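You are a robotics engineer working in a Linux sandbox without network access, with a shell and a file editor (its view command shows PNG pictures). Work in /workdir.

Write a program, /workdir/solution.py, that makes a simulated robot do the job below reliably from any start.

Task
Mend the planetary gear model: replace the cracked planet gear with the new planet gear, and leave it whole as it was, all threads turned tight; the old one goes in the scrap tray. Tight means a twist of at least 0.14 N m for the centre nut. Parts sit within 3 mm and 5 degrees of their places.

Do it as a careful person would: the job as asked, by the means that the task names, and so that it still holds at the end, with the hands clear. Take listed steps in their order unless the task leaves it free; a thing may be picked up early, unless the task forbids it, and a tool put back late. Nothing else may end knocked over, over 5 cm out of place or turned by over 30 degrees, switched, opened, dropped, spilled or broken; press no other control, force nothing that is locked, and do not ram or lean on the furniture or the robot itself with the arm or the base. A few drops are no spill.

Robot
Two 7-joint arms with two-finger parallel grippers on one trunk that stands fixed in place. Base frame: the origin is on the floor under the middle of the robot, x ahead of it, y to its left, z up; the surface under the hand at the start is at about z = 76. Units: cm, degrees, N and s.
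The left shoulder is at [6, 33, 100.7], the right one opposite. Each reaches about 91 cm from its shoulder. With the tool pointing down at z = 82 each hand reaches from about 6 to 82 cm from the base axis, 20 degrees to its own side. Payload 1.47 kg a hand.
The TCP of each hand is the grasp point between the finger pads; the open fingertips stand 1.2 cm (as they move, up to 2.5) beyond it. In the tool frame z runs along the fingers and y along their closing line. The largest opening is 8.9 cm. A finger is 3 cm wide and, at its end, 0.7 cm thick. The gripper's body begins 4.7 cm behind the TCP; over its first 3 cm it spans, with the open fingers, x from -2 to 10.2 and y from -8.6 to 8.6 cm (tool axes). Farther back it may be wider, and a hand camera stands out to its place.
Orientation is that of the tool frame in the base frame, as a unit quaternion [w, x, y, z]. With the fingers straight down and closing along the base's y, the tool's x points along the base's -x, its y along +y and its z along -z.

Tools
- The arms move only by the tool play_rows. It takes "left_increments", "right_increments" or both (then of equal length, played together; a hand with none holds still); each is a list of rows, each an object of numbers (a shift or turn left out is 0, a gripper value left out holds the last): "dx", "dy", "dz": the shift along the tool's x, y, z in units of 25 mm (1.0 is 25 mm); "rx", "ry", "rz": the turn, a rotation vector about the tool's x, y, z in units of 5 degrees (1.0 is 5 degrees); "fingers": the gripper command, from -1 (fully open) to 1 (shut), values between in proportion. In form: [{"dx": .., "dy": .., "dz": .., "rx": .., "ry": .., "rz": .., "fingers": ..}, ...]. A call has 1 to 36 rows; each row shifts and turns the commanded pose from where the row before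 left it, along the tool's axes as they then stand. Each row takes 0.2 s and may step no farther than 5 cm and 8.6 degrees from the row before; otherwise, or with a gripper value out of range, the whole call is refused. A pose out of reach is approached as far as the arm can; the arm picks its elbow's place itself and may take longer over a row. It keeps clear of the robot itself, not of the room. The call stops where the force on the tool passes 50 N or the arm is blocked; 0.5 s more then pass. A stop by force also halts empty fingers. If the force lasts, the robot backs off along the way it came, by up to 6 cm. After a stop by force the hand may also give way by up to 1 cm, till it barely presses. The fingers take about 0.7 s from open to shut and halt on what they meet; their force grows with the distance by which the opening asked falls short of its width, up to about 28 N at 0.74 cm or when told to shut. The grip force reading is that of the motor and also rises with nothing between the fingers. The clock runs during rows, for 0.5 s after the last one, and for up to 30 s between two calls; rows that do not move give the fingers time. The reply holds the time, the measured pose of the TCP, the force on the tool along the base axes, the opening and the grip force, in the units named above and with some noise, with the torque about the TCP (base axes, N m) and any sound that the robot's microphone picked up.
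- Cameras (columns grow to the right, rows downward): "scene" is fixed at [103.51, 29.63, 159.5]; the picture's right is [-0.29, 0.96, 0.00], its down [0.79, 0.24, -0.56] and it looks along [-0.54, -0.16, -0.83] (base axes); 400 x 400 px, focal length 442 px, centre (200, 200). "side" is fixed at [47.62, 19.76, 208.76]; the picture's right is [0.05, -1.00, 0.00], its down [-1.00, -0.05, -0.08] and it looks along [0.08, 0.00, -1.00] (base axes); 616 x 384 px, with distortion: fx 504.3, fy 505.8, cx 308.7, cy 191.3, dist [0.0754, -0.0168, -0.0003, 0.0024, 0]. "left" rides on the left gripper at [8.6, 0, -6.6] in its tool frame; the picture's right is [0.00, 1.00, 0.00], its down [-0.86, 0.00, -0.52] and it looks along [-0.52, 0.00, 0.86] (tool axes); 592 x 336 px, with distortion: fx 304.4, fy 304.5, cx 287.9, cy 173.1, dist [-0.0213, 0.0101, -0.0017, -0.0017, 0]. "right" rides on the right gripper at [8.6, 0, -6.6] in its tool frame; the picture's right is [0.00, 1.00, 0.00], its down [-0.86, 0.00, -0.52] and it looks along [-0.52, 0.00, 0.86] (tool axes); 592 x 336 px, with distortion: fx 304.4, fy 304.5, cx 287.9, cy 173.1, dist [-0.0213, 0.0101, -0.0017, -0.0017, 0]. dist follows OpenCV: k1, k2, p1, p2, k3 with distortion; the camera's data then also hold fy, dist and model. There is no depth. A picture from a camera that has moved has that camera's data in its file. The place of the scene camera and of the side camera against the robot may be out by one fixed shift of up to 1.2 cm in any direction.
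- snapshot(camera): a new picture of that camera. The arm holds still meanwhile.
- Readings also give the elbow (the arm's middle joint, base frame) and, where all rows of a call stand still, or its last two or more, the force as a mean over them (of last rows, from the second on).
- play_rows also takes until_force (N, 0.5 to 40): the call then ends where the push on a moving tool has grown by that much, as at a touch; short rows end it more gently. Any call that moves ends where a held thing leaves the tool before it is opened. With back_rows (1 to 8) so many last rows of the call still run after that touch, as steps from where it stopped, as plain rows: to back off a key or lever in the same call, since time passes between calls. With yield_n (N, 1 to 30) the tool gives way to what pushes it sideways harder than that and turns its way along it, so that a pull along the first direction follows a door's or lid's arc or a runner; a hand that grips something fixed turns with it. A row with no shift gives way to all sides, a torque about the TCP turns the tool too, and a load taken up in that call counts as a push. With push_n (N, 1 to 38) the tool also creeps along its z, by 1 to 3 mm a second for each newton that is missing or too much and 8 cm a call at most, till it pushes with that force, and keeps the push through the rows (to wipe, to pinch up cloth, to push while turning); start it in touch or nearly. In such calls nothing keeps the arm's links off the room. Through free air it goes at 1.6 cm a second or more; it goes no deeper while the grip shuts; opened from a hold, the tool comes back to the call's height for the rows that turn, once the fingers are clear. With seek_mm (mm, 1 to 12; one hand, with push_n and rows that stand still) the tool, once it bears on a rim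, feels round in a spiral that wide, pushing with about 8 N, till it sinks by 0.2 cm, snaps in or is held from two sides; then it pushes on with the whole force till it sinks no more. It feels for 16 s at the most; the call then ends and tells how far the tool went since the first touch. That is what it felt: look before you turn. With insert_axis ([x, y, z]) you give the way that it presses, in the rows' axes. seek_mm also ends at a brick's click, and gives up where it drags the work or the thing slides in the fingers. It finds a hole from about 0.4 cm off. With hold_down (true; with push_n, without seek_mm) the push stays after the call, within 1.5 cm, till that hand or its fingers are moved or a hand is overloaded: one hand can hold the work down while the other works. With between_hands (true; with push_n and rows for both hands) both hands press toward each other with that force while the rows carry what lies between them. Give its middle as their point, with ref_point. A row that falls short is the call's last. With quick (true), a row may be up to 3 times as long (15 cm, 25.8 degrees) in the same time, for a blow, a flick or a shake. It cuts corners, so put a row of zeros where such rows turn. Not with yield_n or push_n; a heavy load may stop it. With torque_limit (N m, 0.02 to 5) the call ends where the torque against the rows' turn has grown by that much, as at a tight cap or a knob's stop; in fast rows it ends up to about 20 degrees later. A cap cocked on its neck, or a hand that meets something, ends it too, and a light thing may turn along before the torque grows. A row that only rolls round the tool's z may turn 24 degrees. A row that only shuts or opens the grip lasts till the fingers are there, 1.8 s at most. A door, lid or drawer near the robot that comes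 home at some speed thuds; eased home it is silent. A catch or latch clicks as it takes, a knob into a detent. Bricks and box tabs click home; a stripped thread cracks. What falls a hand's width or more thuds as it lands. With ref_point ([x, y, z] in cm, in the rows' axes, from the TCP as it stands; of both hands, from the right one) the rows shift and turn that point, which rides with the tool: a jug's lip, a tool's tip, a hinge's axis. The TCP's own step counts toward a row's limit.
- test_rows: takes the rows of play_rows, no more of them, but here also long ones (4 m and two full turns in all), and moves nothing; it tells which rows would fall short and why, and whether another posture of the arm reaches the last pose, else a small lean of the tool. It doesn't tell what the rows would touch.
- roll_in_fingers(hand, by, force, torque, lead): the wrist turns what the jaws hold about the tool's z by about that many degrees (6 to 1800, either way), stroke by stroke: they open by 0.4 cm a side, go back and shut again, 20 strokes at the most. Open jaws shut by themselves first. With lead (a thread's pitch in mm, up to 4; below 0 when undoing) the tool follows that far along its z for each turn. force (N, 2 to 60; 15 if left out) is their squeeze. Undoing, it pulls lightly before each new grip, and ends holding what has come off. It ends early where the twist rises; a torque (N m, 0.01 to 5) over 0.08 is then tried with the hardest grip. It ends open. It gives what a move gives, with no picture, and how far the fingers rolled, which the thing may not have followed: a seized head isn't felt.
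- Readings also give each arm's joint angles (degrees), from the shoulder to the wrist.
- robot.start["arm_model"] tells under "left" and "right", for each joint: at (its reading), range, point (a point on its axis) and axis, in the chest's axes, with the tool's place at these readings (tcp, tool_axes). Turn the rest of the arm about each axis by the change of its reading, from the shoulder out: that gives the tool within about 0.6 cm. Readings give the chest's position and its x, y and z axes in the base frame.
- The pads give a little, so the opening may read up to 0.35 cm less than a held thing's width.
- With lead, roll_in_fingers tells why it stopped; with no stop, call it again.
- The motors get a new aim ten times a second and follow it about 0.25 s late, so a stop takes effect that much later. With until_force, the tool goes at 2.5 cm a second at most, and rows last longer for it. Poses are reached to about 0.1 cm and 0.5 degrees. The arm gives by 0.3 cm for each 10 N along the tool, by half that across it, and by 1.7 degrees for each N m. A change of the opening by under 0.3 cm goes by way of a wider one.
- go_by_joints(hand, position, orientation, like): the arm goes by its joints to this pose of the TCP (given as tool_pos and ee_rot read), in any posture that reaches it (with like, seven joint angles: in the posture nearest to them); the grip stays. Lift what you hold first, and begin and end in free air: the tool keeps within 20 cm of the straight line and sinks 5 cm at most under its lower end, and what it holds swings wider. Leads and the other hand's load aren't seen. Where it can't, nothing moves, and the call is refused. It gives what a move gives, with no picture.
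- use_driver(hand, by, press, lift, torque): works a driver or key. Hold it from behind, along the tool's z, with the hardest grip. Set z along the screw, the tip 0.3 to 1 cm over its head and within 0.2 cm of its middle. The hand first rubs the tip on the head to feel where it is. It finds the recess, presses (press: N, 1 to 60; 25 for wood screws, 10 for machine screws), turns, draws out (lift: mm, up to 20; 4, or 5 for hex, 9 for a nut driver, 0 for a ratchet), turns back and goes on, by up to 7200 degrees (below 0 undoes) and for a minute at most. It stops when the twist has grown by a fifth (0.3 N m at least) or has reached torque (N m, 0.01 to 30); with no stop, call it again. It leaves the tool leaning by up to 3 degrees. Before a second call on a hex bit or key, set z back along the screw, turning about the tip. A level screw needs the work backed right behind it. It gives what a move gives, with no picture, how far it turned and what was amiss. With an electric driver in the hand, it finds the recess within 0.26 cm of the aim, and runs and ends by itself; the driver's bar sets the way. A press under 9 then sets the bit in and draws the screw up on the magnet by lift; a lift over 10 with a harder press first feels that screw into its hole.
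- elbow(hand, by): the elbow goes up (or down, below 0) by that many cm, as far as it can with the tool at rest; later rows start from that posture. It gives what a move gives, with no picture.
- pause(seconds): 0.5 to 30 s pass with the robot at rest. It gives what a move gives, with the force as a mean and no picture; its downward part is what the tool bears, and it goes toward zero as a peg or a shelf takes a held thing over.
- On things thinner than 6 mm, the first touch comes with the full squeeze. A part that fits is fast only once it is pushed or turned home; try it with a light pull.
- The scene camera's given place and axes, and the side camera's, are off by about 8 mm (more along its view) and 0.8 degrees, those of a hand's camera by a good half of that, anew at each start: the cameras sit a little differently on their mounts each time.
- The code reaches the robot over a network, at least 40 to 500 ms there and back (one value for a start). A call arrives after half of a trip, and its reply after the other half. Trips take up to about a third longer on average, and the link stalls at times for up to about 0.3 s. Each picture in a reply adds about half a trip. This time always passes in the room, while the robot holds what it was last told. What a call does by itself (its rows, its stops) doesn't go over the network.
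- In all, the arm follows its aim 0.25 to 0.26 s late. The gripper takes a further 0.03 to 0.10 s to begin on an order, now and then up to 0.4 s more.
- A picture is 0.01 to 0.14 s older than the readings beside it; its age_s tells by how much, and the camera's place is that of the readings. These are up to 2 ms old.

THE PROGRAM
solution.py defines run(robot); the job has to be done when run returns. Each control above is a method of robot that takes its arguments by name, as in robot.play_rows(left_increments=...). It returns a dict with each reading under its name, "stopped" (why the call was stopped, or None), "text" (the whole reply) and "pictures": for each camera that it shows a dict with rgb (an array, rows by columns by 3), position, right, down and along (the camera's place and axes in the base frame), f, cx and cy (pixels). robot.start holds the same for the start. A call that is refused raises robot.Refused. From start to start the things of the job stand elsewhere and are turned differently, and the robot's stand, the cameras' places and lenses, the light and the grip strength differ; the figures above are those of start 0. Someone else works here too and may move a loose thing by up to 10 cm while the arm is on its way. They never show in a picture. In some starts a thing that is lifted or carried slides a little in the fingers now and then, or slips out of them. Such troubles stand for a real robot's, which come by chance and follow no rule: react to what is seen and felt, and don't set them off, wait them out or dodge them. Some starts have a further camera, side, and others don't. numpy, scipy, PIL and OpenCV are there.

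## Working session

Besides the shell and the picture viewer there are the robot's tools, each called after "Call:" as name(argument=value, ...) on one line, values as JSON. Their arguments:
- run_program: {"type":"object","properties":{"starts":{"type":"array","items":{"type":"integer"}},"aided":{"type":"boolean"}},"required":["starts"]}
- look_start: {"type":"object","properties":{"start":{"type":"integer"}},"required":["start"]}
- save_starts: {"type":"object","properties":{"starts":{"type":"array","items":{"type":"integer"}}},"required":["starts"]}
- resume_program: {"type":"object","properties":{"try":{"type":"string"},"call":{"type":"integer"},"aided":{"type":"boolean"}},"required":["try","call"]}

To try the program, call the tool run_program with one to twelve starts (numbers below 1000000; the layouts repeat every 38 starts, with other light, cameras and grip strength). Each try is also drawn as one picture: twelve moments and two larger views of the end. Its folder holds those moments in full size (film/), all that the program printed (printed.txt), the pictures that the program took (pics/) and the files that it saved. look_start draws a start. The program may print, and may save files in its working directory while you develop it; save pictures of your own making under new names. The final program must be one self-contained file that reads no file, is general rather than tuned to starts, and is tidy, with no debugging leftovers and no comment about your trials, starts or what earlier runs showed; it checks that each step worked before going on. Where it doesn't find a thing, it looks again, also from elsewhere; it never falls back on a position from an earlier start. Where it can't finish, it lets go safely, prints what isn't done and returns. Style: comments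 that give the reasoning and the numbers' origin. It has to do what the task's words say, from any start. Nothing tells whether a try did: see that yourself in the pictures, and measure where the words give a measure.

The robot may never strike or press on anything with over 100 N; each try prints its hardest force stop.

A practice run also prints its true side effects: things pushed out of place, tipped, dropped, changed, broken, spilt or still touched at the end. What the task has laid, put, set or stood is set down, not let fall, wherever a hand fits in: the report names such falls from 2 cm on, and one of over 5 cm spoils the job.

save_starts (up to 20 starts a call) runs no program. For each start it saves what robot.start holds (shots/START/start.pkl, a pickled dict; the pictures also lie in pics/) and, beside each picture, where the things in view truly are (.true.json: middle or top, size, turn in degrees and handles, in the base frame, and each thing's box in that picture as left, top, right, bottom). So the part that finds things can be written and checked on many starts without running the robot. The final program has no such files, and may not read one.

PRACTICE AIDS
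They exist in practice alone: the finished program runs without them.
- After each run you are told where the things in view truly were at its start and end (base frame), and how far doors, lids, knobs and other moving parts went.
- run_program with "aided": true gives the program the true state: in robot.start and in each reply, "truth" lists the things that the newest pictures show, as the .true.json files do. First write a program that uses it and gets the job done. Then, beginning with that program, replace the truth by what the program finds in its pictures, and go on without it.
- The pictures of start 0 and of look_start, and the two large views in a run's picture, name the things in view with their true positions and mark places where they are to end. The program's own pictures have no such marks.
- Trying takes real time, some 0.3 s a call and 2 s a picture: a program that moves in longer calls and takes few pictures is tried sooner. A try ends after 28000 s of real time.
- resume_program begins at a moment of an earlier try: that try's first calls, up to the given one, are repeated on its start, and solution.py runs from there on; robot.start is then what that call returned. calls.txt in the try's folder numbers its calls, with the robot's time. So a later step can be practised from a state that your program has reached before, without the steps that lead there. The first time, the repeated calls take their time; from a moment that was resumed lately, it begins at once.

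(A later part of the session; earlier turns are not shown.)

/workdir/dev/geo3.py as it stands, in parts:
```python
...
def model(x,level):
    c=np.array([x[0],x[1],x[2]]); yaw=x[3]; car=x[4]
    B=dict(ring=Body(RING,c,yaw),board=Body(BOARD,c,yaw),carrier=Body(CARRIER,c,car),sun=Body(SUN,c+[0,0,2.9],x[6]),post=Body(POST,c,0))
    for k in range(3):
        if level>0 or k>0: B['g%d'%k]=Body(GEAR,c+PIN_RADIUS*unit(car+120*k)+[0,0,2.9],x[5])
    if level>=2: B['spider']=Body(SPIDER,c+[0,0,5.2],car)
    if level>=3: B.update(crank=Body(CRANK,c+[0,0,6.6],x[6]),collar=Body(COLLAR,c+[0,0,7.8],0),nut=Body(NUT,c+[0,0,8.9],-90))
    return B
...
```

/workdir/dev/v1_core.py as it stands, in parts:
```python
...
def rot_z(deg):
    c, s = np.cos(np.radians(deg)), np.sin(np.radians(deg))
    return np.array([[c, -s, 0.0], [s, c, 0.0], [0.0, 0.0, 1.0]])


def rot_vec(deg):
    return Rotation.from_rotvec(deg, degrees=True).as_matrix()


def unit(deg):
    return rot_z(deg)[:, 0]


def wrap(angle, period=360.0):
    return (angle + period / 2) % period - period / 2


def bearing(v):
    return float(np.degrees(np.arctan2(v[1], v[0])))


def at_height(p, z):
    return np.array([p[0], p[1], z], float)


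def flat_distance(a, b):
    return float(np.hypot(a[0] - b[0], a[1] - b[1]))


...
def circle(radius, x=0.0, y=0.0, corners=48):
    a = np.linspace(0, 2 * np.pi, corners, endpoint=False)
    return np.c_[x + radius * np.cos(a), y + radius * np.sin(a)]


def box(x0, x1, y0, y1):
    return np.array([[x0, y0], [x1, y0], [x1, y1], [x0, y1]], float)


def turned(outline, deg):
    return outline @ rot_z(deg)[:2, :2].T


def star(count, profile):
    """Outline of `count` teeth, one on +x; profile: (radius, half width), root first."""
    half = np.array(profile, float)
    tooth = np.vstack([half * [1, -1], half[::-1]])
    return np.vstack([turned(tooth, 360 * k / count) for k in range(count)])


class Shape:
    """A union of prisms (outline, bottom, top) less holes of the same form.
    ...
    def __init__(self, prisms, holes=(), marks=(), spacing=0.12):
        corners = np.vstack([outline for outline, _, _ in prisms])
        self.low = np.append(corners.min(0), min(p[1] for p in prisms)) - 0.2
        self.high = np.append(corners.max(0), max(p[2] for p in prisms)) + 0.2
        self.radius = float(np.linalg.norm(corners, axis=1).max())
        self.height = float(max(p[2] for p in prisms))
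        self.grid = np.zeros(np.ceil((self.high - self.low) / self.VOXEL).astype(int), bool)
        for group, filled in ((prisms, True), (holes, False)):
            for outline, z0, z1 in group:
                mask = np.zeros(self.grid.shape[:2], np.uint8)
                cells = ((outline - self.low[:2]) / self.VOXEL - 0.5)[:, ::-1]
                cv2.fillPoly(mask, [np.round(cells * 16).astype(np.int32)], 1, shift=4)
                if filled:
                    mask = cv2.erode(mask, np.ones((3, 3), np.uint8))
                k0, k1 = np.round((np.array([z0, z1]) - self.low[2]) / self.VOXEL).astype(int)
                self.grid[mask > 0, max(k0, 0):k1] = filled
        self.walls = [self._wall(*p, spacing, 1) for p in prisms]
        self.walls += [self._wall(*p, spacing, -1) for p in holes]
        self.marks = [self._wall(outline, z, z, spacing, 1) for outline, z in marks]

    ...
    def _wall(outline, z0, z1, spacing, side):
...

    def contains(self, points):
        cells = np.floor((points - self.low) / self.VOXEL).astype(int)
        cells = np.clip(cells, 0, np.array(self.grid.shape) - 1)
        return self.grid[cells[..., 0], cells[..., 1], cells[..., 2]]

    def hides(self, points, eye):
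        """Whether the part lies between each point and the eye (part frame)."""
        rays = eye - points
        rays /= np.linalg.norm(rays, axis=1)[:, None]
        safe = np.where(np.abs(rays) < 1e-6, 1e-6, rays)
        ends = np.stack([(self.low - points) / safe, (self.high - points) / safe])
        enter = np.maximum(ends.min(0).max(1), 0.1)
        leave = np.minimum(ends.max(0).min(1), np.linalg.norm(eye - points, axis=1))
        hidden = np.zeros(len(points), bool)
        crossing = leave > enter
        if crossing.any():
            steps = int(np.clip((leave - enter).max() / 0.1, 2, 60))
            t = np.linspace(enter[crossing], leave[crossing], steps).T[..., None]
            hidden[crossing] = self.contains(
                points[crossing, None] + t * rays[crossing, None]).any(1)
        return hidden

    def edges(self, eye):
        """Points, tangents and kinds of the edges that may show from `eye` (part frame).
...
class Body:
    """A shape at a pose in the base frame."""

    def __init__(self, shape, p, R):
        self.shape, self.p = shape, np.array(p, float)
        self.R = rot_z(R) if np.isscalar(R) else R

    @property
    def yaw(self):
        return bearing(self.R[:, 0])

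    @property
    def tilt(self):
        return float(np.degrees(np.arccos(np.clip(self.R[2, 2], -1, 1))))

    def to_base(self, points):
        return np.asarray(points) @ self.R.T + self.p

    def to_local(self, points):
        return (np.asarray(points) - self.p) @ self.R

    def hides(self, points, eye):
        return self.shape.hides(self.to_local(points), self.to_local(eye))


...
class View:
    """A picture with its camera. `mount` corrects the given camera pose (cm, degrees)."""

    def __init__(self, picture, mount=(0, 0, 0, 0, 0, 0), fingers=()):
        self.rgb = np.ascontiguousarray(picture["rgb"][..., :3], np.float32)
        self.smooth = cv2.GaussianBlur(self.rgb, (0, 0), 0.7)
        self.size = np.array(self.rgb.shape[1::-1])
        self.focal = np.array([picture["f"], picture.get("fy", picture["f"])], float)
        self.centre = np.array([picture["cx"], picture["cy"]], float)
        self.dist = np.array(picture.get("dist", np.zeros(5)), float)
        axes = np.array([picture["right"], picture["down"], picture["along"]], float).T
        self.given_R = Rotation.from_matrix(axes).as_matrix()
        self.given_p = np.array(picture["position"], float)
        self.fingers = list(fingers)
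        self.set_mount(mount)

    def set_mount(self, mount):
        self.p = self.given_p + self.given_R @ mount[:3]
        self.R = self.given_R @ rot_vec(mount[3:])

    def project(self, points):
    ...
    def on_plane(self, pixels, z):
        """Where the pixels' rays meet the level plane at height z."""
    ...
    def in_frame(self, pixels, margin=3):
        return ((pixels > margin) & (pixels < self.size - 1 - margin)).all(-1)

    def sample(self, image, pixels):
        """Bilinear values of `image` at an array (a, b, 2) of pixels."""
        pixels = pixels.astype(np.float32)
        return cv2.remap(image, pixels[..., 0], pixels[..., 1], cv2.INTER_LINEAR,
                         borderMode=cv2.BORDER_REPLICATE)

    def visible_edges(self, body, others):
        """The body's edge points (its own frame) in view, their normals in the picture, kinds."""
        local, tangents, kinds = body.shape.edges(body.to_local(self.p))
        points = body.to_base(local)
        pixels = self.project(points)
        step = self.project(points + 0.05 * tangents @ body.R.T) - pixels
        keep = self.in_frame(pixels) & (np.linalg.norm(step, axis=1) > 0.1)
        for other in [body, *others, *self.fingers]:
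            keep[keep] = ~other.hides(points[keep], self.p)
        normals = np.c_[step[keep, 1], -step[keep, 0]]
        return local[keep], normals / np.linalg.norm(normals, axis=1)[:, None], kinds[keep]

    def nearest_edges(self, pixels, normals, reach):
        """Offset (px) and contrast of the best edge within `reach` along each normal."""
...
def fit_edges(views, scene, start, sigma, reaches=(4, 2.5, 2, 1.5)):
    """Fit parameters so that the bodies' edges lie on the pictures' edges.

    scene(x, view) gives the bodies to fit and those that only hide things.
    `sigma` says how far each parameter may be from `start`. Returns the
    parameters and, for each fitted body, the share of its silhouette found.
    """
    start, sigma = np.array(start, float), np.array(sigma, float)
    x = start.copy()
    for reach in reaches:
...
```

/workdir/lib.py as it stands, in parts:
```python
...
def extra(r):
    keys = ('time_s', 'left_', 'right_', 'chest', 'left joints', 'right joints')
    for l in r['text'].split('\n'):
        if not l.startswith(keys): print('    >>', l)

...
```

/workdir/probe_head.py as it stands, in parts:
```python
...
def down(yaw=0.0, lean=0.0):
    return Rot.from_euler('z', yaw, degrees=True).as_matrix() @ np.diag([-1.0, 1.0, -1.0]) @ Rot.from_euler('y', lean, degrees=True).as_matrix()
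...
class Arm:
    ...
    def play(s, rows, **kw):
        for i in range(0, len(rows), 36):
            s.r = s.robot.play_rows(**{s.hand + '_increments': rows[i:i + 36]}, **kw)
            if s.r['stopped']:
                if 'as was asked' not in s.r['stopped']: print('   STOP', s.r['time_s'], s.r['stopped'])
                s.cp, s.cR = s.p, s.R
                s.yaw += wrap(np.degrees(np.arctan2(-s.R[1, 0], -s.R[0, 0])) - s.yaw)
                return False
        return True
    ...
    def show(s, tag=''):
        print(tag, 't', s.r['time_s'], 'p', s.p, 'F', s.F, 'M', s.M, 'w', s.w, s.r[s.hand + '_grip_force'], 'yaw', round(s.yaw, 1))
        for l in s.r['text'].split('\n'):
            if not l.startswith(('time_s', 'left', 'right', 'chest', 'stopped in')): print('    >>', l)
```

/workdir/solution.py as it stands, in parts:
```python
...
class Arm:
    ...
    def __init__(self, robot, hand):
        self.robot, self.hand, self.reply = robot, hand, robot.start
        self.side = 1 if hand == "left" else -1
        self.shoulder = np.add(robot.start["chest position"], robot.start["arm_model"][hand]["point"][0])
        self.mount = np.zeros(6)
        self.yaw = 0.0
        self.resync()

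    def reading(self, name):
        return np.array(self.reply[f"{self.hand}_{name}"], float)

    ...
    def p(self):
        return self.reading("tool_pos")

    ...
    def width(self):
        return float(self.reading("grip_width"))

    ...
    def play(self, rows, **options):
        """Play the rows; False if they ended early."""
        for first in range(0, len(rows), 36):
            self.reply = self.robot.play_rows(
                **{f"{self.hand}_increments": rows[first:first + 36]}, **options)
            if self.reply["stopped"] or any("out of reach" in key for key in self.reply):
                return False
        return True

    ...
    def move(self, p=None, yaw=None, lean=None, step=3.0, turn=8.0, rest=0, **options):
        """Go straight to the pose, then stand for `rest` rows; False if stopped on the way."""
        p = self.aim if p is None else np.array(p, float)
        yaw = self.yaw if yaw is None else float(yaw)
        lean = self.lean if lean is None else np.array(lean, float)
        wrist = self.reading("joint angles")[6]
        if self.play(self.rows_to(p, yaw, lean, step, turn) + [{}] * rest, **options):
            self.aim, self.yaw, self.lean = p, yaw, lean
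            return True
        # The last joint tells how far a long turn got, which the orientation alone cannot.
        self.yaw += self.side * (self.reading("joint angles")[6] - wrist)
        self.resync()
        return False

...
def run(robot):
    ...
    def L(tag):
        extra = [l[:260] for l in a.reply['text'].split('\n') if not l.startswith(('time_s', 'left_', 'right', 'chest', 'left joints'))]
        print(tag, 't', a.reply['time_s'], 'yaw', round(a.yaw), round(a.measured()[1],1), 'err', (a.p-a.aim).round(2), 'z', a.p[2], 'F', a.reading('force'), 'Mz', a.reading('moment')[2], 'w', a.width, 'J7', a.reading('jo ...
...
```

View /workdir/pics/m.png

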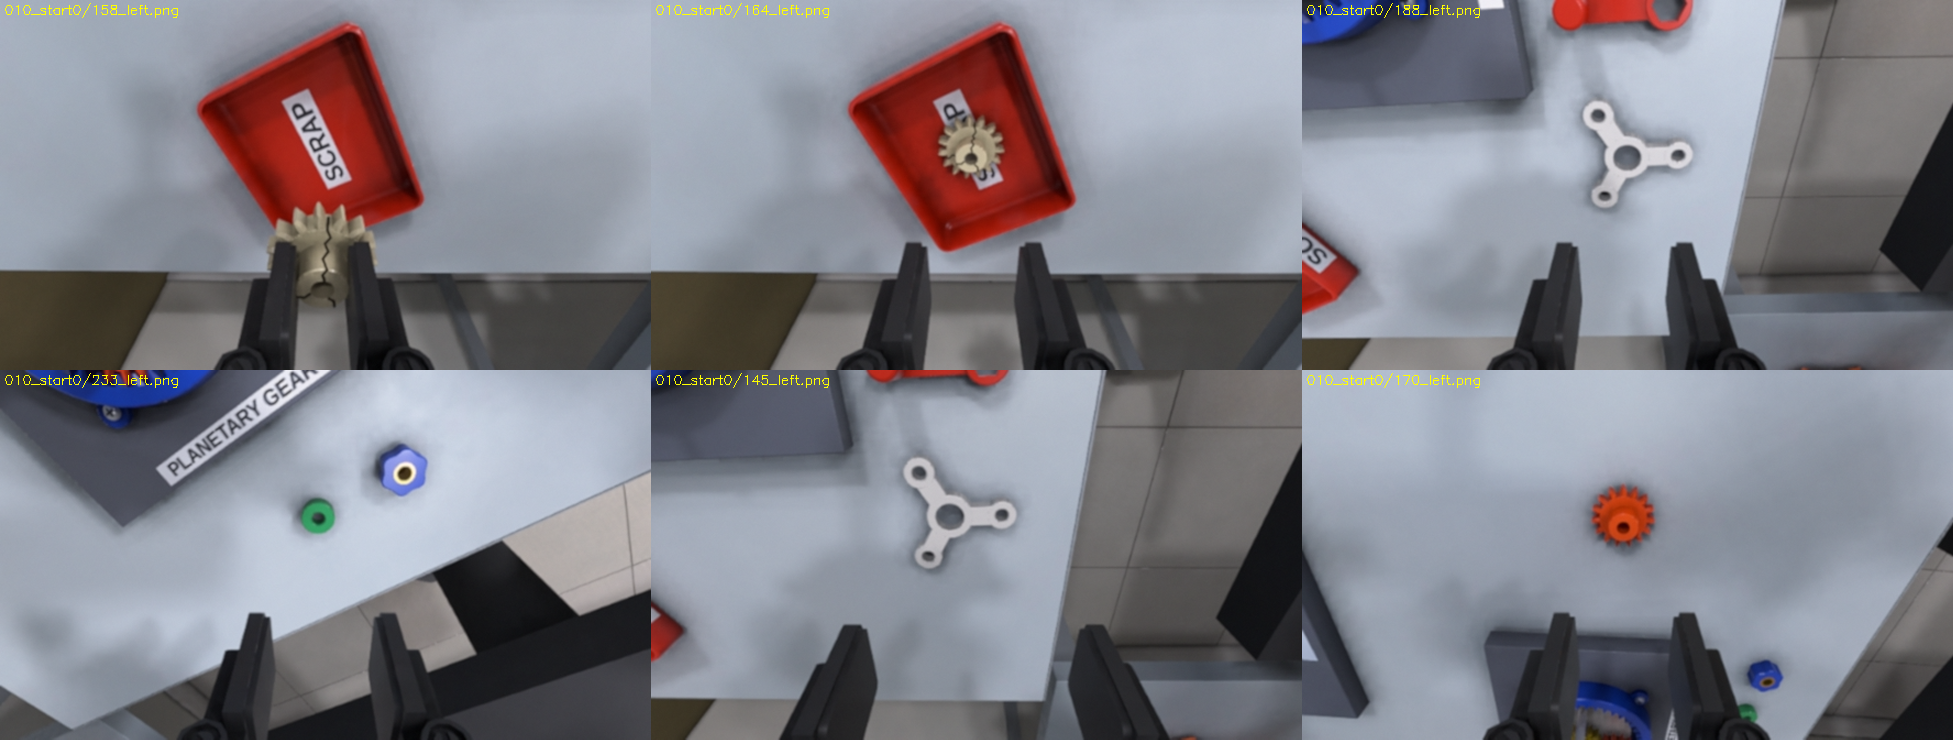

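```bash
cd /workdir; cat > dev/head.py <<'E'
"""Replace the cracked planet gear of the planetary gear model.

The left hand does the job and its camera does all the looking. Every thing is
found by matching a solid model of it with the edges in a picture. Lengths are
in cm and angles in degrees. The sizes of the parts were measured on the model.
"""
from dataclasses import dataclass

import cv2
import numpy as np
from scipy.spatial.transform import Rotation
E
python - <<'E'
s=open('/workdir/dev/v1_core.py').read()
s=s.replace('''        self.walls = [self._wall(*p, spacing, 1) for p in prisms]
''','''        top_cell = self.grid.shape[2] - self.grid[:, :, ::-1].argmax(2)
        self.tops = np.where(self.grid.any(2), self.low[2] + top_cell * self.VOXEL, -np.inf)
        self.walls = [self._wall(*p, spacing, 1) for p in prisms]
''')
s=s.replace('''    def contains(self, points):
        cells = np.floor((points - self.low) / self.VOXEL).astype(int)
        cells = np.clip(cells, 0, np.array(self.grid.shape) - 1)
        return self.grid[cells[..., 0], cells[..., 1], cells[..., 2]]
''','''    def _cells(self, points):
        cells = np.floor((points - self.low) / self.VOXEL).astype(int)
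        return tuple(np.moveaxis(np.clip(cells, 0, np.array(self.grid.shape) - 1), -1, 0))

    def contains(self, points):
        return self.grid[self._cells(points)]

    def top_over(self, points):
        """Height of the part's top over or under each point; minus infinity beside it."""
        return self.tops[self._cells(points)[:2]]
''')
s=s.replace('''    def hides(self, points, eye):
        return self.shape.hides(self.to_local(points), self.to_local(eye))
''','''    def moved(self, change):
        """Shifted by change[:3] and turned about its origin by the rotation vector change[3:]."""
        return Body(self.shape, self.p + change[:3], rot_vec(change[3:]) @ self.R)

    def hides(self, points, eye):
        return self.shape.hides(self.to_local(points), self.to_local(eye))
''')
s=s.replace('''    def __init__(self, picture, mount=(0, 0, 0, 0, 0, 0), fingers=()):''','''    def __init__(self, picture, mount, in_hand):''')
s=s.replace("self.fingers = list(fingers)","self.in_hand = in_hand").replace("[body, *others, *self.fingers]","[body, *others, *self.in_hand]")
s=s.replace('''    """A picture with its camera. `mount` corrects the given camera pose (cm, degrees)."""''','''    """A picture with its camera.

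    `mount` corrects the given camera pose; `in_hand` are the bodies that ride in front of it.
    """''')
s=s.replace('''    def visible_edges(self''','''    def likeness(self, hue):
        """For each pixel, 0 to 1: whether it has this hue, or with None, whether it is pale."""
        total = self.smooth.sum(2)
        # The brightest third is grey table, which gives the colour of the light.
        white = np.median(self.smooth[total >= np.percentile(total, 67)], axis=0)
        r, g, b = np.moveaxis(self.smooth / white, 2, 0)
        chroma = (r - (g + b) / 2 + 0.866j * (g - b)) / (r + g + b + 0.15)
        if hue is None:
            return (np.clip((0.3 - np.abs(chroma)) / 0.1, 0, 1) * (r + g + b > 0.8)).astype(np.float32)
        near = np.abs(wrap(np.degrees(np.angle(chroma)) - hue)) < 30
        return (np.clip((np.abs(chroma) - 0.07) / 0.1, 0, 1) * near).astype(np.float32)

    def from_above(self, image, centre, radius, cell):
        """The image laid on the level plane through `centre`: grid points, values, what is seen."""
        steps = np.arange(-round(radius / cell), round(radius / cell) + 1) * cell
        grid = np.stack(np.meshgrid(steps, steps, [0.0], indexing="ij"), -1)[:, :, 0] + centre
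        pixels = self.project(grid)
        return grid, self.sample(image, pixels), self.in_frame(pixels)

    def visible_edges(self''')
open('/workdir/dev/v1_core.py','w').write(s)
E
cat > dev/v2_parts.py <<'E'


# ---------------------------------------------------------------------------
# The things of the job. A shape's origin is on its axis, at its underside;
# the parts that never leave the board have theirs on the table.
# ---------------------------------------------------------------------------

PIN_RADIUS = 3.375  # module 0.25 cm, (12 sun teeth + 15 planet teeth) / 2
PINS = [PIN_RADIUS * unit(120 * k)[:2] for k in range(3)]
BOARD_TOP, PLANET_SEAT, RING_TOP, PIN_TOP, HEXAGON_TOP, POST_TOP = 2.1, 2.9, 3.85, 6.5, 7.75, 10.1
RING_RADIUS = 6.4
TRAY_FLOOR = 0.4

BOARD = Shape([(box(-10, 10, -9.6, 8.0), 0, BOARD_TOP)], spacing=0.4)
POST = Shape([(circle(0.39), HEXAGON_TOP, POST_TOP - 0.05)])
CARRIER = Shape([(circle(4.5, corners=96), 2.6, 2.72)]
                + [(circle(0.37, *xy), 2.72, PIN_TOP - 0.08) for xy in PINS])
SUN = Shape([(star(12, [(1.18, 0.2), (1.5, 0.16), (1.72, 0.06)]), PLANET_SEAT, 3.8),
             (circle(0.9), 3.8, 6.55), (circle(0.82, corners=6), 6.55, HEXAGON_TOP)])
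GEAR = Shape([(star(15, [(1.56, 0.21), (1.85, 0.17), (2.1, 0.06)]), 0.05, 0.9),
              (circle(1.57), 0.9, 1.0), (circle(0.95), 1.0, 2.3)],
             [(circle(0.41), 0, 2.3)], spacing=0.08)
FINGER = Shape([(box(-1.6, 1.6, -0.05, 0.85), -0.1, 2.0), (box(-1.6, 1.6, -0.05, 1.6), 2.0, 5.0),
                (box(-1.9, 1.9, 0.3, 4.5), 4.2, 8.0)], spacing=1)


@dataclass(eq=False)
class Thing:
    name: str
    shape: Shape
    hue: object  # degrees on the colour wheel; None for a pale thing
    period: float  # the turn after which it looks the same
    face: float  # height of its most telling outline


@dataclass(eq=False)
class Part(Thing):
    seat: float  # height of its underside in the model
    entries: tuple  # heights at which it has to slip over or between something
    width: float  # between the pads
    tip: float = 0.2  # the fingertips stay this far over its underside
    grip_period: float = 15.0  # the hand's yaw is the part's plus a multiple of this
    grip_yaw: float = 0.0  # ... plus this
    off_centre: float = 0.0  # shift of the grip along the closing line


def lobes():
    a = np.linspace(0, 2 * np.pi, 96, endpoint=False)
    return (1.355 + 0.095 * np.cos(6 * a))[:, None] * np.c_[np.cos(a), np.sin(a)]


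RING = Thing("gear model", Shape(
    [(circle(RING_RADIUS, corners=120), BOARD_TOP, RING_TOP)]
    + [(circle(0.78, *(6.9 * unit(45 + 90 * k)[:2])), BOARD_TOP, 2.5) for k in range(4)],
    [(star(42, [(5.03, 0.31), (5.55, 0.12)]), 0, RING_TOP)]), 230, 180, RING_TOP)
TRAY = Thing("scrap tray", Shape(
    [(box(-6, 6, -5, 5), 0, 3.0)], [(box(-5.7, 5.7, -4.7, 4.7), TRAY_FLOOR, 3.0)], spacing=0.25),
    5, 180, 3.0)
NUT = Part("centre nut", Shape(
    [(lobes(), 0, 1.4)], [(circle(0.42), 0, 1.4)], [(circle(0.66), 1.4)], spacing=0.08),
    230, 60, 1.4, seat=8.9, entries=(POST_TOP,), width=2.6, grip_period=60)
COLLAR = Part("crank collar", Shape(
    [(circle(1.1), 0, 1.0)], [(circle(0.47), 0, 1.0)], spacing=0.08),
    145, 15, 1.0, seat=7.78, entries=(POST_TOP,), width=2.2)
# The crank is held by its hub, with the arm running out between the fingers.
CRANK = Part("sun crank", Shape(
    [(circle(1.23), 0, 1.2), (box(0.9, 5.0, -0.7, 0.7), 0, 0.8), (circle(0.8, 5.0), 0, 3.4)],
    [(circle(0.9, corners=6), 0, 1.2)], spacing=0.1),
    5, 360, 0.9, seat=6.57, entries=(POST_TOP, HEXAGON_TOP), width=2.46, grip_period=180)
# One pad bears on the end of a spider arm and the other between the two other arms.
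SPIDER = Part("spider", Shape(
    [(circle(1.5), 0, 1.0)] + [(circle(0.95, *xy), 0, 1.0) for xy in PINS]
    + [(turned(box(1.2, 2.8, -0.65, 0.65), 120 * k), 0, 1.0) for k in range(3)],
    [(circle(0.95), 0, 1.0)] + [(circle(0.48, *xy), 0, 1.0) for xy in PINS], spacing=0.1),
    None, 120, 1.0, seat=5.2, entries=(HEXAGON_TOP, PIN_TOP + 0.05), width=5.94,
    grip_period=60, grip_yaw=30, off_centre=1.34)
OLD_GEAR, NEW_GEAR = (
    Part(name, GEAR, hue, 24, 0.9, seat=PLANET_SEAT, entries=(PIN_TOP, RING_TOP + 0.05),
         width=1.88, tip=1.25)
    for name, hue in (("cracked planet gear", None), ("new planet gear", 15)))


def fingertip(width):
    """How far the fingertips stand beyond the TCP; they swing out as the hand closes."""
    return float(np.interp(width, [3, 4, 5, 7, 8.9], [2.5, 2.41, 2.3, 1.88, 1.25]))


def finger_bodies(p, R, width):
    return [Body(FINGER, p + R @ [0, side * width / 2, fingertip(width)],
                 R @ np.diag([-side, side, -1.0])) for side in (1, -1)]


class Model:
    """The board with what is mounted on it.

    The state is x, y of the post, the table's height, the board's yaw, and against
    the board the angles of the carrier (its pin 0 bears the cracked gear), the
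    planets, the sun with its crank, and the nut. The ring has 42 = 3 x 14 teeth and
    the sun 12 = 3 x 4, so the teeth of all three planets stand parallel.
    """
    CARRIER, PLANETS, SUN, NUT = 4, 5, 6, 7
    # What one degree of the carrier does to the rest: 1 - 42/15 and 1 + 42/12.
    TRAIN = np.array([0, 0, 0, 0, 1, -1.8, 4.5, 0])

    def __init__(self):
        self.state = np.array([0, 0, NOMINAL_TABLE, 0, 0, 0, 0, 0], float)
        self.mounted = []

    @property
    def axis(self):
        return self.state[:3].copy()

    @property
    def table(self):
        return self.state[2]

    def planet(self, pin, state):
        return Body(GEAR, state[:3] + PIN_RADIUS * unit(state[3] + state[self.CARRIER] + 120 * pin)
                    + [0, 0, PLANET_SEAT], state[3] + state[self.PLANETS])

    def seat(self, part, state=None):
        state = self.state if state is None else state
        if part.shape is GEAR:
            return self.planet(0, state)
        angle = {SPIDER: self.CARRIER, CRANK: self.SUN}.get(part, self.NUT)
        return Body(part.shape, state[:3] + [0, 0, part.seat], state[3] + state[angle])

    def frame(self, state):
        return [Body(RING.shape, state[:3], state[3]), Body(BOARD, state[:3], state[3])]

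    def bodies(self, state=None, without=None):
        """Ring, board, two planets, sun, carrier, post, and then the mounted parts."""
        state = self.state if state is None else state
        return (self.frame(state) + [self.planet(1, state), self.planet(2, state),
                                     Body(SUN, state[:3], state[3] + state[self.SUN]),
                                     Body(CARRIER, state[:3], state[3] + state[self.CARRIER]),
                                     Body(POST, state[:3], 0)]
                + [self.seat(part, state) for part in self.mounted if part is not without])
E
cat > dev/v3_find.py <<'E'


# ---------------------------------------------------------------------------
# Finding things in a picture
# ---------------------------------------------------------------------------

def edge_score(view, bodies, hiding=()):
    """Mean strength, 0 to 1, of the picture's edges right under the bodies' outlines."""
    strengths = []
    for body in bodies:
        local, normals, creases = view.visible_edges(body, hiding)
        if (~creases).any():
            offset, contrast = view.nearest_edges(
                view.project(body.to_base(local[~creases])), normals[~creases], 2)
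            strengths.extend(contrast / (contrast + 8) * np.exp(-0.5 * offset ** 2))
    return sum(strengths) / max(len(strengths), 15)


def colour_share(view, body, hue, hiding=()):
    """The share of the body's visible top that has this hue."""
    steps = np.linspace(-body.shape.radius, body.shape.radius, 31)
    local = np.stack(np.meshgrid(steps, steps, [0.0]), -1).reshape(-1, 3)
    local[:, 2] = body.shape.top_over(local)
    points = body.to_base(local[np.isfinite(local[:, 2])])
    points = points[view.in_frame(view.project(points))]
    for other in [*hiding, *view.in_hand]:
        points = points[~other.hides(points, view.p)]
    if len(points) < 10:
        return 0.0
    return float(view.sample(view.likeness(hue), view.project(points)[None]).mean())


def fit_body(view, guess, sigma, hiding=(), reaches=(5, 3, 2, 1.5)):
    """The body near `guess` that fits the picture, and the share of its outline that is there."""
    change, shares = fit_edges([view], lambda x, _: ([guess.moved(x)], list(hiding)),
                               np.zeros(6), sigma, reaches)
    return guess.moved(change), shares[0]


def likely_poses(view, thing, centre, radius, count=4):
    """Upright poses on the level through `centre` at which outline and colour match best."""
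    cell = max(0.1, radius / 200)
    half = int((thing.shape.radius + 0.8) / cell)
    level = centre + [0, 0, thing.face]
    grid, top, seen = view.from_above(view.smooth, level, radius + half * cell, cell)
    colour = view.from_above(view.likeness(thing.hue), level, radius + half * cell, cell)[1]
    slope = cv2.Sobel(top, cv2.CV_32F, 0, 1) + 1j * cv2.Sobel(top, cv2.CV_32F, 1, 0)
    # Squared, an edge's direction no longer depends on which of its sides is the brighter.
    field = (slope ** 2).sum(2) / ((np.abs(slope) ** 2).sum(2) + 40.0 ** 2) * seen
    image = cv2.GaussianBlur(np.dstack([field.real, field.imag, colour * seen]).astype(np.float32), (0, 0), 1)

    rim, tangents, _ = thing.shape.edges(np.array([0, 0, 1e3]))
    on_face = np.abs(rim[:, 2] - thing.face) < 0.45
    rim, tangents = rim[on_face], tangents[on_face]
    patch = grid[:2 * half + 1, :2 * half + 1] - grid[half, half]
    yaws = np.linspace(0, thing.period, int(np.ceil(thing.period * thing.shape.radius / 20)), endpoint=False)
    scores = []
    for yaw in yaws:
        outline = np.zeros(patch.shape[:2], complex)
        cells = np.round(turned(rim[:, :2], yaw) / cell).astype(int) + half
        np.add.at(outline, tuple(cells.T), -(turned(tangents[:, :2], yaw) @ [1, 1j]) ** 2 / len(rim))
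        inside = np.isfinite(thing.shape.top_over(patch @ rot_z(yaw)))
        fill = inside / inside.sum() - 0.5 * ~inside / (~inside).sum()
        template = np.dstack([outline.real, outline.imag, 0.6 * fill]).astype(np.float32)
        scores.append(cv2.matchTemplate(image, template, cv2.TM_CCORR))
    best, best_yaw = np.max(scores, 0), yaws[np.argmax(scores, 0)]
    grid = grid[half:-half, half:-half]
    poses = []
    for _ in range(count):
        peak = np.unravel_index(best.argmax(), best.shape)
        poses.append(Body(thing.shape, at_height(grid[peak], centre[2]), float(best_yaw[peak])))
        best[np.linalg.norm(grid - grid[peak], axis=2) < thing.shape.radius] = -np.inf
    return poses


def free_table(view, centre, radius, seeds):
    """Grid points on the table and the room around each that the picture shows to be bare."""
    cell = 0.25
    grid, top, seen = view.from_above(view.smooth, centre, radius, cell)
    pale = view.from_above(view.likeness(None), centre, radius, cell)[1] > 0.9
    # Shadows are soft. The rims of things and of the table change by over 4 % in 0.25 cm.
    light = cv2.GaussianBlur(np.log(top + 10), (0, 0), 0.8)
    slope = np.hypot(cv2.Sobel(light, cv2.CV_32F, 1, 0), cv2.Sobel(light, cv2.CV_32F, 0, 1)).max(2) / 8
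    plain = (slope < 0.04) & pale & seen
    plain[[0, -1]] = plain[:, [0, -1]] = False
    labels = cv2.connectedComponents(cv2.erode(plain.astype(np.uint8), None), connectivity=4)[1]
    cells = np.clip(np.round((seeds - grid[0, 0])[:, :2] / cell).astype(int), 0, len(grid) - 1)
    table = np.isin(labels, labels[tuple(cells.T)]) & (labels > 0)
    return grid, cell * (cv2.distanceTransform(table.astype(np.uint8), cv2.DIST_L2, 5) + 2 * table)
E
cat > dev/util.py <<'E'
import json,glob,cv2,numpy as np
def load(path):
    d=json.load(open(path.replace('.png','.json')))
    d['rgb']=cv2.imread(path)[:,:,::-1].copy()
    return d
def overlay(view,fitted,hiding=(),scale=4,pad=12,crop=None):
    allp=[]
    for b in fitted:
        l,n,k=view.visible_edges(b,[o for o in fitted if o is not b]+list(hiding))
        allp.append((view.project(b.to_base(l)),k))
    P=np.vstack([p for p,_ in allp]+[np.zeros((0,2))])
    if crop is None:
        if len(P)==0: P=np.array([[0,0],view.size-1])
        x0,y0=np.maximum(P.min(0)-pad,0).astype(int); x1,y1=np.minimum(P.max(0)+pad,view.size).astype(int)
    else: x0,y0,x1,y1=crop
    scale=min(scale,900/max(x1-x0,y1-y0))
    im=view.rgb[y0:y1,x0:x1,::-1].astype(np.uint8)
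    im=cv2.resize(im,None,fx=scale,fy=scale,interpolation=cv2.INTER_CUBIC)
    for p,k in allp:
        for q,kk in zip(p,k):
            c=((q-[x0,y0]+0.5)*scale-0.5)
            cv2.circle(im,tuple(np.round(c*16).astype(int)),14,(255,0,255) if kk else (0,255,0),-1,cv2.LINE_AA,4)
    return im
def sheet(ims,path,cols=3,cell=None):
    if cell:
        ims=[cv2.resize(i,None,fx=cell/max(i.shape[:2]),fy=cell/max(i.shape[:2]),interpolation=cv2.INTER_AREA) for i in ims]
    H=max(i.shape[0] for i in ims);W=max(i.shape[1] for i in ims)
    ims=[cv2.copyMakeBorder(i,0,H-i.shape[0],0,W-i.shape[1],0) for i in ims]
    while len(ims)%cols: ims.append(np.zeros_like(ims[0]))
    cv2.imwrite(path,np.vstack([np.hstack(ims[i:i+cols]) for i in range(0,len(ims),cols)]))
CAM_R=np.array([[0,1,0],[-0.856,0,-0.517],[-0.517,0,0.856]]).T
def tool_of(pic):
    A=Rotation.from_matrix(np.array([pic['right'],pic['down'],pic['along']]).T).as_matrix()
    R=A@Rotation.from_matrix(CAM_R).as_matrix().T
    return np.array(pic['position'])-R@[8.6,0,-6.6],R
def mkview(path,w,mount=np.zeros(6)):
    pic=load(path); p,R=tool_of(pic)
    v=View(pic,mount,finger_bodies(p,R,w)); v.tool=(p,R); v.name=path; return v
def wall_report(name,items):
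    """items: (view, body, others). per wall: outward offset and rim heights"""
    shape=items[0][1].shape; walls=shape.walls; marks=shape.marks; shape.marks=[]
    for wi,wall in enumerate(walls):
        shape.walls=[wall]; A=[];B=[];W=[]
        for v,b,o in items:
            l,n,k=v.visible_edges(b,o)
            if len(l)==0: continue
            px=v.project(b.to_base(l)); off,con=v.nearest_edges(px,n,3)
            idx=np.linalg.norm(l[:,None,:2]-wall[0][None],axis=2).argmin(1)
            d=lambda dl:((v.project(b.to_base(l+dl*1e-2))-px)*n).sum(1)*100
            dz=d(np.array([0,0,1.]))
            A.append(np.c_[d(wall[2][idx]),dz*(abs(l[:,2]-wall[3])<1e-6),dz*(abs(l[:,2]-wall[4])<1e-6)]);B.append(off);W.append(np.clip((con-2)/12,0,1)*np.where(k,0.3,1))
        if not A: continue
        A,B,W=np.vstack(A),np.concatenate(B),np.concatenate(W); x=np.zeros(3)
        for _ in range(10):
            w=W/(1+((A@x-B)/0.6)**2); x=np.linalg.solve((A.T*w)@A+np.eye(3)*20,(A.T*w)@B)
        print(f'{name} wall{wi} n={len(B)} out {x[0]:+.3f} z0 {wall[3]}{x[1]:+.2f}({(A[:,1]!=0).sum()}) z1 {wall[4]}{x[2]:+.2f}({(A[:,2]!=0).sum()}) med|r| {np.median(abs(A@x-B)):.2f}')
    shape.walls=walls; shape.marks=marks
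E
echo '
NOMINAL_TABLE = 76.0  # as the task gives it; the survey measures it' >> dev/head.py
cat > dev/t_search.py <<'E'
import time,sys
for f in ('head','v1_core','v2_parts','v3_find','util'): exec(open(f'dev/{f}.py').read())
ims=[]
for i in range(0,38,int(sys.argv[1])):
    v=mkview(f'shots/{i}/pics/000_left.png',8.87)
    T=json.load(open(f'shots/{i}/pics/000_scene.true.json'))['things']
    tr={'gear model':[t['centre'] for t in T if t['name']=='planet carrier'],'scrap tray':[t['top'] for t in T if t['name']=='scrap tray'],'new planet gear':[t['centre'] for t in T if t['name']=='planet gear' and t['centre'][2]<78]}
    out=f'{i:2d}'; B=[]
    for th in (RING,TRAY,NEW_GEAR):
        t0=time.time()
        P=likely_poses(v,th,np.array([60,18,76.]),36)
        t1=time.time()-t0
        d=[flat_distance(b.p,tr[th.name][0]) for b in P]; k=int(np.argmin(d))
        R=[fit_body(v,b,[1,1,0.5,0.01,0.01,8]) for b in P]
        C=[colour_share(v,b,th.hue) for b,_ in R]
        o=max([(round(s,2),round(c,2)) for j,((b,s),c) in enumerate(zip(R,C)) if j!=k and c>0.4]+[(0,0)])
        out+=f' | k{k} d{d[k]:.1f} s{R[k][1]:.2f} c{C[k]:.2f} oth{o[0]:.2f} {t1:.1f}s'
        B.append(R[k][0])
    print(out)
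E
python dev/t_search.py 2
```

```text
 0 | k0 d0.4 s0.70 c0.83 oth0.00 3.4s | k0 d0.5 s0.59 c0.73 oth0.00 3.6s | k0 d0.5 s0.65 c0.98 oth0.45 0.3s
 2 | k0 d1.1 s0.51 c0.85 oth0.00 3.4s | k0 d2.5 s0.84 c0.77 oth0.00 3.5s | k0 d1.3 s0.69 c1.00 oth0.42 0.3s
 4 | k0 d0.6 s0.66 c0.82 oth0.00 3.6s | k0 d0.8 s0.76 c0.83 oth0.00 3.4s | k0 d1.0 s0.58 c0.95 oth0.51 0.3sTraceback (most recent call last):
  File "/workdir/dev/t_search.py", line 7, in <module>
    tr={'gear model':[t['centre'] for t in T if t['name']=='planet carrier'],'scrap tray':[t['top'] for t in T if t['name']=='scrap tray'],'new planet gear':[t['centre'] for t in T if t['name']=='planet gear' and t['centre'][2]<78]}
                                                                                           ~^^^^^^^
KeyError: 'top'
```

```bash
cd /workdir; python - <<'E'
s=open('dev/v3_find.py').read()
s=s.replace("cell = max(0.1, radius / 200)","cell = max(0.1, radius / 200, thing.shape.radius / 30)")
s=s.replace("""    yaws = np.linspace(0, thing.period, int(np.ceil(thing.period * thing.shape.radius / 20)), endpoint=False)
""","""    turns = int(np.ceil(np.radians(thing.period) * thing.shape.radius / (2 * cell)))
    yaws = np.linspace(0, thing.period, turns, endpoint=False)
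""")
open('dev/v3_find.py','w').write(s)
s=open('dev/v2_parts.py').read()
s=s.replace("230, 180, RING_TOP","230, 90, RING_TOP")
open('dev/v2_parts.py','w').write(s)
s=open('dev/t_search.py').read()
s=s.replace("[t['top'] for t in T if t['name']=='scrap tray']","[t.get('top',t.get('centre')) for t in T if t['name']=='scrap tray']")
open('dev/t_search.py','w').write(s)
E
python dev/t_search.py 2
```

```text
 0 | k0 d0.3 s0.72 c0.87 oth0.00 0.7s | k0 d0.2 s0.62 c0.71 oth0.00 1.2s | k0 d0.5 s0.65 c0.98 oth0.45 0.3s
 2 | k0 d1.0 s0.57 c0.88 oth0.00 0.7s | k0 d2.5 s0.84 c0.77 oth0.00 1.1s | k0 d1.3 s0.69 c1.00 oth0.42 0.3s
 4 | k0 d0.7 s0.66 c0.82 oth0.00 0.6s | k0 d0.8 s0.76 c0.83 oth0.00 1.1s | k0 d1.0 s0.58 c0.95 oth0.51 0.3s
 6 | k0 d0.7 s0.72 c0.81 oth0.00 0.7s | k0 d0.7 s0.78 c0.80 oth0.00 1.2s | k0 d0.7 s0.83 c0.99 oth0.58 0.3s
 8 | k0 d1.0 s0.70 c0.89 oth0.00 0.7s | k0 d1.5 s0.67 c0.77 oth0.00 1.2s | k0 d1.5 s0.55 c0.99 oth0.35 0.3s
10 | k0 d0.9 s0.77 c0.90 oth0.00 0.7s | k0 d0.9 s0.65 c0.78 oth0.00 1.1s | k0 d0.8 s0.49 c0.91 oth0.45 0.3s
12 | k0 d0.9 s0.76 c0.90 oth0.00 0.6s | k0 d0.8 s0.46 c0.82 oth0.00 1.1s | k0 d24.4 s0.41 c0.81 oth0.33 0.3s
14 | k0 d0.7 s0.70 c0.90 oth0.00 0.6s | k0 d0.4 s0.64 c0.79 oth0.00 1.2s | k0 d1.8 s0.43 c0.96 oth0.37 0.3s
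16 | k0 d0.4 s0.75 c0.89 oth0.00 0.7s | k0 d0.3 s0.78 c0.81 oth0.00 1.2s | k0 d0.6 s0.59 c0.94 oth0.51 0.3s
18 | k0 d1.0 s0.72 c0.85 oth0.00 0.7s | k0 d1.9 s0.47 c0.76 oth0.00 1.2s | k0 d1.1 s0.73 c0.99 oth0.54 0.3s
20 | k0 d0.7 s0.70 c0.83 oth0.00 0.7s | k0 d0.7 s0.81 c0.78 oth0.00 1.3s | k0 d0.8 s0.77 c0.99 oth0.59 0.3s
22 | k0 d1.2 s0.72 c0.85 oth0.00 0.7s | k0 d1.8 s0.68 c0.84 oth0.00 1.2s | k0 d1.1 s0.72 c0.99 oth0.49 0.3s
24 | k0 d0.3 s0.72 c0.84 oth0.00 0.7s | k0 d0.5 s0.62 c0.80 oth0.00 1.2s | k0 d0.4 s0.75 c0.99 oth0.52 0.2s
26 | k0 d0.4 s0.74 c0.91 oth0.00 0.6s | k0 d0.3 s0.74 c0.88 oth0.00 1.2s | k0 d0.4 s0.87 c1.00 oth0.54 0.3s
28 | k0 d0.2 s0.68 c0.71 oth0.00 0.7s | k0 d0.7 s0.64 c0.78 oth0.00 1.2s | k0 d0.2 s0.64 c1.00 oth0.47 0.3s
30 | k0 d0.6 s0.56 c0.85 oth0.00 0.7s | k0 d0.9 s0.50 c0.74 oth0.00 1.1s | k2 d22.0 s0.37 c0.77 oth0.44 0.3s
32 | k0 d0.4 s0.66 c0.65 oth0.47 0.7s | k0 d1.2 s0.63 c0.57 oth0.00 1.1s | k2 d18.4 s0.32 c0.51 oth0.42 0.3s
34 | k0 d0.4 s0.76 c0.91 oth0.00 0.7s | k0 d0.7 s0.54 c0.81 oth0.00 1.2s | k0 d0.8 s0.78 c0.99 oth0.42 0.3s
36 | k0 d0.6 s0.75 c0.86 oth0.00 0.7s | k0 d0.9 s0.72 c0.79 oth0.27 1.3s | k2 d25.6 s0.43 c0.76 oth0.46 0.3s
```

```bash
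cd /workdir; cat > dev/a1_arm.py <<'E'


# ---------------------------------------------------------------------------
# One arm
# ---------------------------------------------------------------------------

class Mishap(Exception):
    """A move went otherwise than planned; its step is begun again."""


class Unfinished(Exception):
    """A step cannot be done."""


def tool_axes(yaw, lean=(0, 0)):
    """Fingers down, turned by yaw (0: camera towards the robot), tipped by a level rotation."""
    return rot_vec([lean[0], lean[1], 0]) @ rot_z(yaw) @ np.diag([-1.0, 1.0, -1.0])


def yaw_and_lean(R):
    axis = np.cross([0, 0, -1], R[:, 2])
    size = np.linalg.norm(axis)
    lean = axis[:2] * np.degrees(np.arctan2(size, -R[2, 2])) / max(size, 1e-9)
    return bearing(-(rot_vec([-lean[0], -lean[1], 0]) @ R)[:, 0]), lean


def lean_towards(direction, angle):
    """The lean that swings the fingertips out along this bearing."""
    return angle * unit(direction - 90)[:2]


class Arm:
    """Moves one hand. Its aim is a position, a lean and a yaw that counts whole turns."""
    # From the arm model: shoulder to wrist when stretched, and the wrist's place in the tool frame.
    STRETCH, WRIST_ASIDE, WRIST_BEHIND = 64.9, 7.6, 24.7
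    # The last joint goes to 175 degrees either way; the rest is margin.
    ROLL = 160

    def __init__(self, robot, hand):
        self.robot, self.hand, self.reply = robot, hand, robot.start
        self.side = 1 if hand == "left" else -1
        self.shoulder = np.add(robot.start["chest position"],
                               robot.start["arm_model"][hand]["point"][0])
        self.yaw = 0.0
        self.resync()

    def reading(self, name):
        return np.array(self.reply[f"{self.hand}_{name}"], float)

    @property
    def p(self):
        return self.reading("tool_pos")

    @property
    def R(self):
        return Rotation.from_quat(np.roll(self.reading("ee_rot"), -1)).as_matrix()

    @property
    def width(self):
        return float(self.reading("grip_width"))

    def azimuth(self, p):
        return bearing(np.subtract(p, self.shoulder))

    def middle_yaw(self, p):
        """The yaw at p with the last joint at zero: the camera is then on the far side."""
        return self.azimuth(p) + 180 * self.side

    def lean_to_reach(self, p):
        """The least outward lean that brings p into reach with 1 cm to spare, up to 40 degrees."""
        for angle in range(0, 40, 2):
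            c, s = unit(angle)[:2]
            rise = p[2] + self.WRIST_BEHIND * c - self.WRIST_ASIDE * s - self.shoulder[2]
            reach = np.sqrt(self.STRETCH ** 2 - rise ** 2) + self.WRIST_ASIDE * c + self.WRIST_BEHIND * s
            if reach - 1 >= flat_distance(p, self.shoulder):
                return angle
        return 40

    def resync(self):
        yaw, self.lean = yaw_and_lean(self.R)
        self.aim, self.yaw = self.p, self.yaw + wrap(yaw - self.yaw)

    def play(self, rows, **options):
        """Play the rows; False if they ended early."""
        for first in range(0, len(rows), 36):
            self.reply = self.robot.play_rows(
                **{f"{self.hand}_increments": rows[first:first + 36]}, **options)
            if self.reply["stopped"] or any("out of reach" in key for key in self.reply):
                dev_stop(self)  # dev
                return False
        return True

    def rows_to(self, p, yaw, lean, step, turn):
        angle = abs(yaw - self.yaw) + np.linalg.norm(lean - self.lean)
        count = int(np.ceil(max(np.linalg.norm(p - self.aim) / step, angle / turn, 1)))
        rows, before = [], tool_axes(self.yaw, self.lean)
        for share in np.arange(1, count + 1) / count:
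            after = tool_axes(self.yaw + share * (yaw - self.yaw),
                              self.lean + share * (lean - self.lean))
            shift = before.T @ (p - self.aim) / count / 2.5
            spin = Rotation.from_matrix(before.T @ after).as_rotvec(degrees=True) / 5
            rows.append(dict(zip(("dx", "dy", "dz", "rx", "ry", "rz"), map(float, [*shift, *spin]))))
            before = after
        return rows

    def move(self, p=None, yaw=None, lean=None, step=3.0, turn=8.0, rest=0, **options):
        """Go straight to the pose and stand for `rest` rows; False if stopped on the way."""
        p = self.aim if p is None else np.array(p, float)
        yaw = self.yaw if yaw is None else float(yaw)
        lean = self.lean if lean is None else np.array(lean, float)
        roll = self.reading("joint angles")[6]
        if self.play(self.rows_to(p, yaw, lean, step, turn) + [{}] * rest, **options):
            self.aim, self.yaw, self.lean = p, yaw, lean
            return True
        start, way = self.aim, p - self.aim
        # The last joint tells how far a long turn got, which the orientation alone cannot.
        self.yaw += self.side * (self.reading("joint angles")[6] - roll)
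        self.resync()
        if "row's line" in self.reply["text"] and way.any():
            # After a touch the robot's own aim stays on the line of the rows.
            self.aim = start + way * ((self.p - start) @ way) / (way @ way)
        return False

    def go(self, *pose, **options):
        if not self.move(*pose, **options):
            raise Mishap(f"the {self.hand} hand was stopped")

    def settle(self):
        """Trim the command until the hand is within 0.025 cm of its aim; it sticks up to 0.15 off."""
        for _ in range(6):
            aim, miss = self.aim, self.aim - self.p
            if np.hypot(miss[0], miss[1]) < 0.025 and abs(miss[2]) < 0.08:
                break
            self.aim = aim - 0.7 * np.clip(miss, -0.2, 0.2)
            self.go(aim, rest=1)
        note("   settled", _, (self.p - self.aim).round(2))  # dev

    def open_to(self, width):
        self.play([{"fingers": float(np.clip(1 - 2 * width / 8.9, -1, 1))}])

    def twist(self, readings):
        """Mean torque on the hand about the vertical; one reading is noisy by 0.025 N m."""
        values = []
        for _ in range(readings):
            self.play([{}, {}])
            values.append(self.reading("moment")[2])
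        return float(np.mean(values))

    def unwind(self, p):
        """Go by the joints to the plain posture, with the elbow over the line to the hand."""
        self.yaw = self.middle_yaw(p)
        self.reply = self.robot.go_by_joints(
            hand=self.hand, position=[float(v) for v in p],
            orientation=np.roll(Rotation.from_matrix(tool_axes(self.yaw)).as_quat(), 1).tolist(),
            like=[-self.side * self.azimuth(p), 0, 0, 100, 0, 90, 0])
        self.resync()
E
cat > dev/a2_scene.py <<'E'


# ---------------------------------------------------------------------------
# Looking: keeps track of where everything is
# ---------------------------------------------------------------------------

# TCP height over the table at which a held gear, 3.75 under it, clears the post by 1 cm.
CARRY = 15.0
# Points whose views from above cover the table within reach.
LOOKOUTS = [(62, 15), (62, 42), (62, -12), (44, 15), (78, 15), (44, 42), (44, -12), (76, 42), (72, -12)]
# A right fit finds over 0.7 of an outline in a near view, a wrong one under 0.5.
GOOD_SHARE = 0.58


class Scene:
    def __init__(self, robot, arm):
        self.robot, self.arm = robot, arm
        self.model = Model()
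        self.loose = {}  # where each thing that is neither mounted nor held was last seen
        self.held = self.grasp = None  # the part in the fingers, and its pose in the tool frame
        self.mount = np.zeros(6)
        first = View(robot.start["pictures"][arm.hand], self.mount)
        self.tool_in_camera = Body(None, arm.p, arm.R).seen_from(first.camera)

    def look(self):
        picture = self.robot.snapshot(camera=self.arm.hand)["pictures"][self.arm.hand]
        view = View(picture, self.mount)
        view.tool = self.tool_in_camera.carried_by(view.camera)
        view.in_hand = finger_bodies(view.tool.p, view.tool.R, self.arm.width)
        dev_view(self, view)  # dev
        return view

    def others(self, thing=None, view=None):
        """All known bodies but this thing's; with a view, the held part's too."""
        bodies = self.model.bodies(without=thing) if RING in self.loose else []
        bodies += [body for key, body in self.loose.items() if key not in (thing, RING)]
        if view and self.held not in (None, thing):
            bodies.append(self.grasp.carried_by(view.tool))
        return bodies

    def rise(self):
        arm, height = self.arm, self.model.table + CARRY
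        if arm.aim[2] < height - 0.01:
            arm.go(at_height(arm.aim, height), None, self.needed_lean(at_height(arm.aim, height), arm.lean), step=2)

    def needed_lean(self, p, otherwise=(0, 0)):
        angle = self.arm.lean_to_reach(p)
        return lean_towards(self.arm.azimuth(p), angle) if angle else otherwise

    def hover(self, p, yaw=None):
        """Bring the hand over p at carrying height; where it has to lean, the camera goes outside."""
        arm = self.arm
        self.rise()
        p = at_height(p, self.model.table + CARRY)
        middle, play = arm.middle_yaw(p), 0 if arm.lean_to_reach(p) > 6 else arm.ROLL
        yaw = np.clip(arm.yaw if yaw is None else yaw, middle - play, middle + play)
        arm.go(p, yaw, self.needed_lean(p), rest=2)

    def overview(self, xy):
        """A picture from 38 cm up; the lean of 25 degrees sets the camera nearly straight down."""
        arm = self.arm
        self.rise()
        outward = arm.azimuth(at_height(xy, 0))
        distance = min(flat_distance(xy, arm.shoulder) - 2, 74)
        arm.go(at_height(arm.shoulder + distance * unit(outward), self.model.table + 28),
               outward + 180, lean_towards(outward, 25), rest=2)
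        return self.look()

    # -- the model ---------------------------------------------------------

    def survey(self):
        """Find the model, calibrate the camera on it and measure how its parts stand."""
        arm, model = self.arm, self.model
        centre = self.locate(RING).p
        middle, views, rings = arm.middle_yaw(centre), [], []
        arm.open_to(8.9)
        for yaw in middle + np.array([-135, -45, 45, 135]):
            self.hover(centre, yaw)
            views.append(self.look())
            rings.append(self.recognise(views[-1], RING, centre, 3))
            if rings[-1] is None:
                raise Mishap("the model is no longer where it was seen")
        # The camera's error turns with the hand, so it drops out of the mean of four ways round.
        centre = at_height(np.mean([ring.p for ring in rings], 0), model.table)
        shift = np.mean([(centre - ring.p) @ view.camera.R for ring, view in zip(rings, views)], 0)
        self.mount = self.mount + np.r_[shift, 0, 0, 0]
        # Only views with a lean tell the table's height from the camera's.
        for side in (90, -90):
            outward = arm.azimuth(centre)
            arm.go(centre + [0, 0, CARRY] - 4 * unit(outward + side) - 2 * unit(outward),
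                   middle, lean_towards(outward + side, 20), rest=3)
            views.append(self.look())
        self.hover(centre)
        for view in views:
            view.set_mount(self.mount)
        model.state[:3] = centre
        model.mounted = [OLD_GEAR, SPIDER, CRANK, COLLAR, NUT]
        self.scan(views[:2], 3, rings[0].yaw + np.arange(4) * 90, model.frame)
        self.calibrate(views, model.frame, (8, 5, 3, 2))
        for index, period, part in ((Model.CARRIER, 120, SPIDER), (Model.SUN, 360, CRANK), (Model.NUT, 60, NUT)):
            self.scan(views[:2], index, np.arange(0, period, 2.0), lambda state: [model.seat(part, state)])
        self.scan(views[:2], Model.PLANETS, np.arange(0, 24, 2.0),
                  lambda state: [model.planet(pin, state) for pin in range(3)])
        shares = self.calibrate(views, model.bodies, (3, 2, 1.5))
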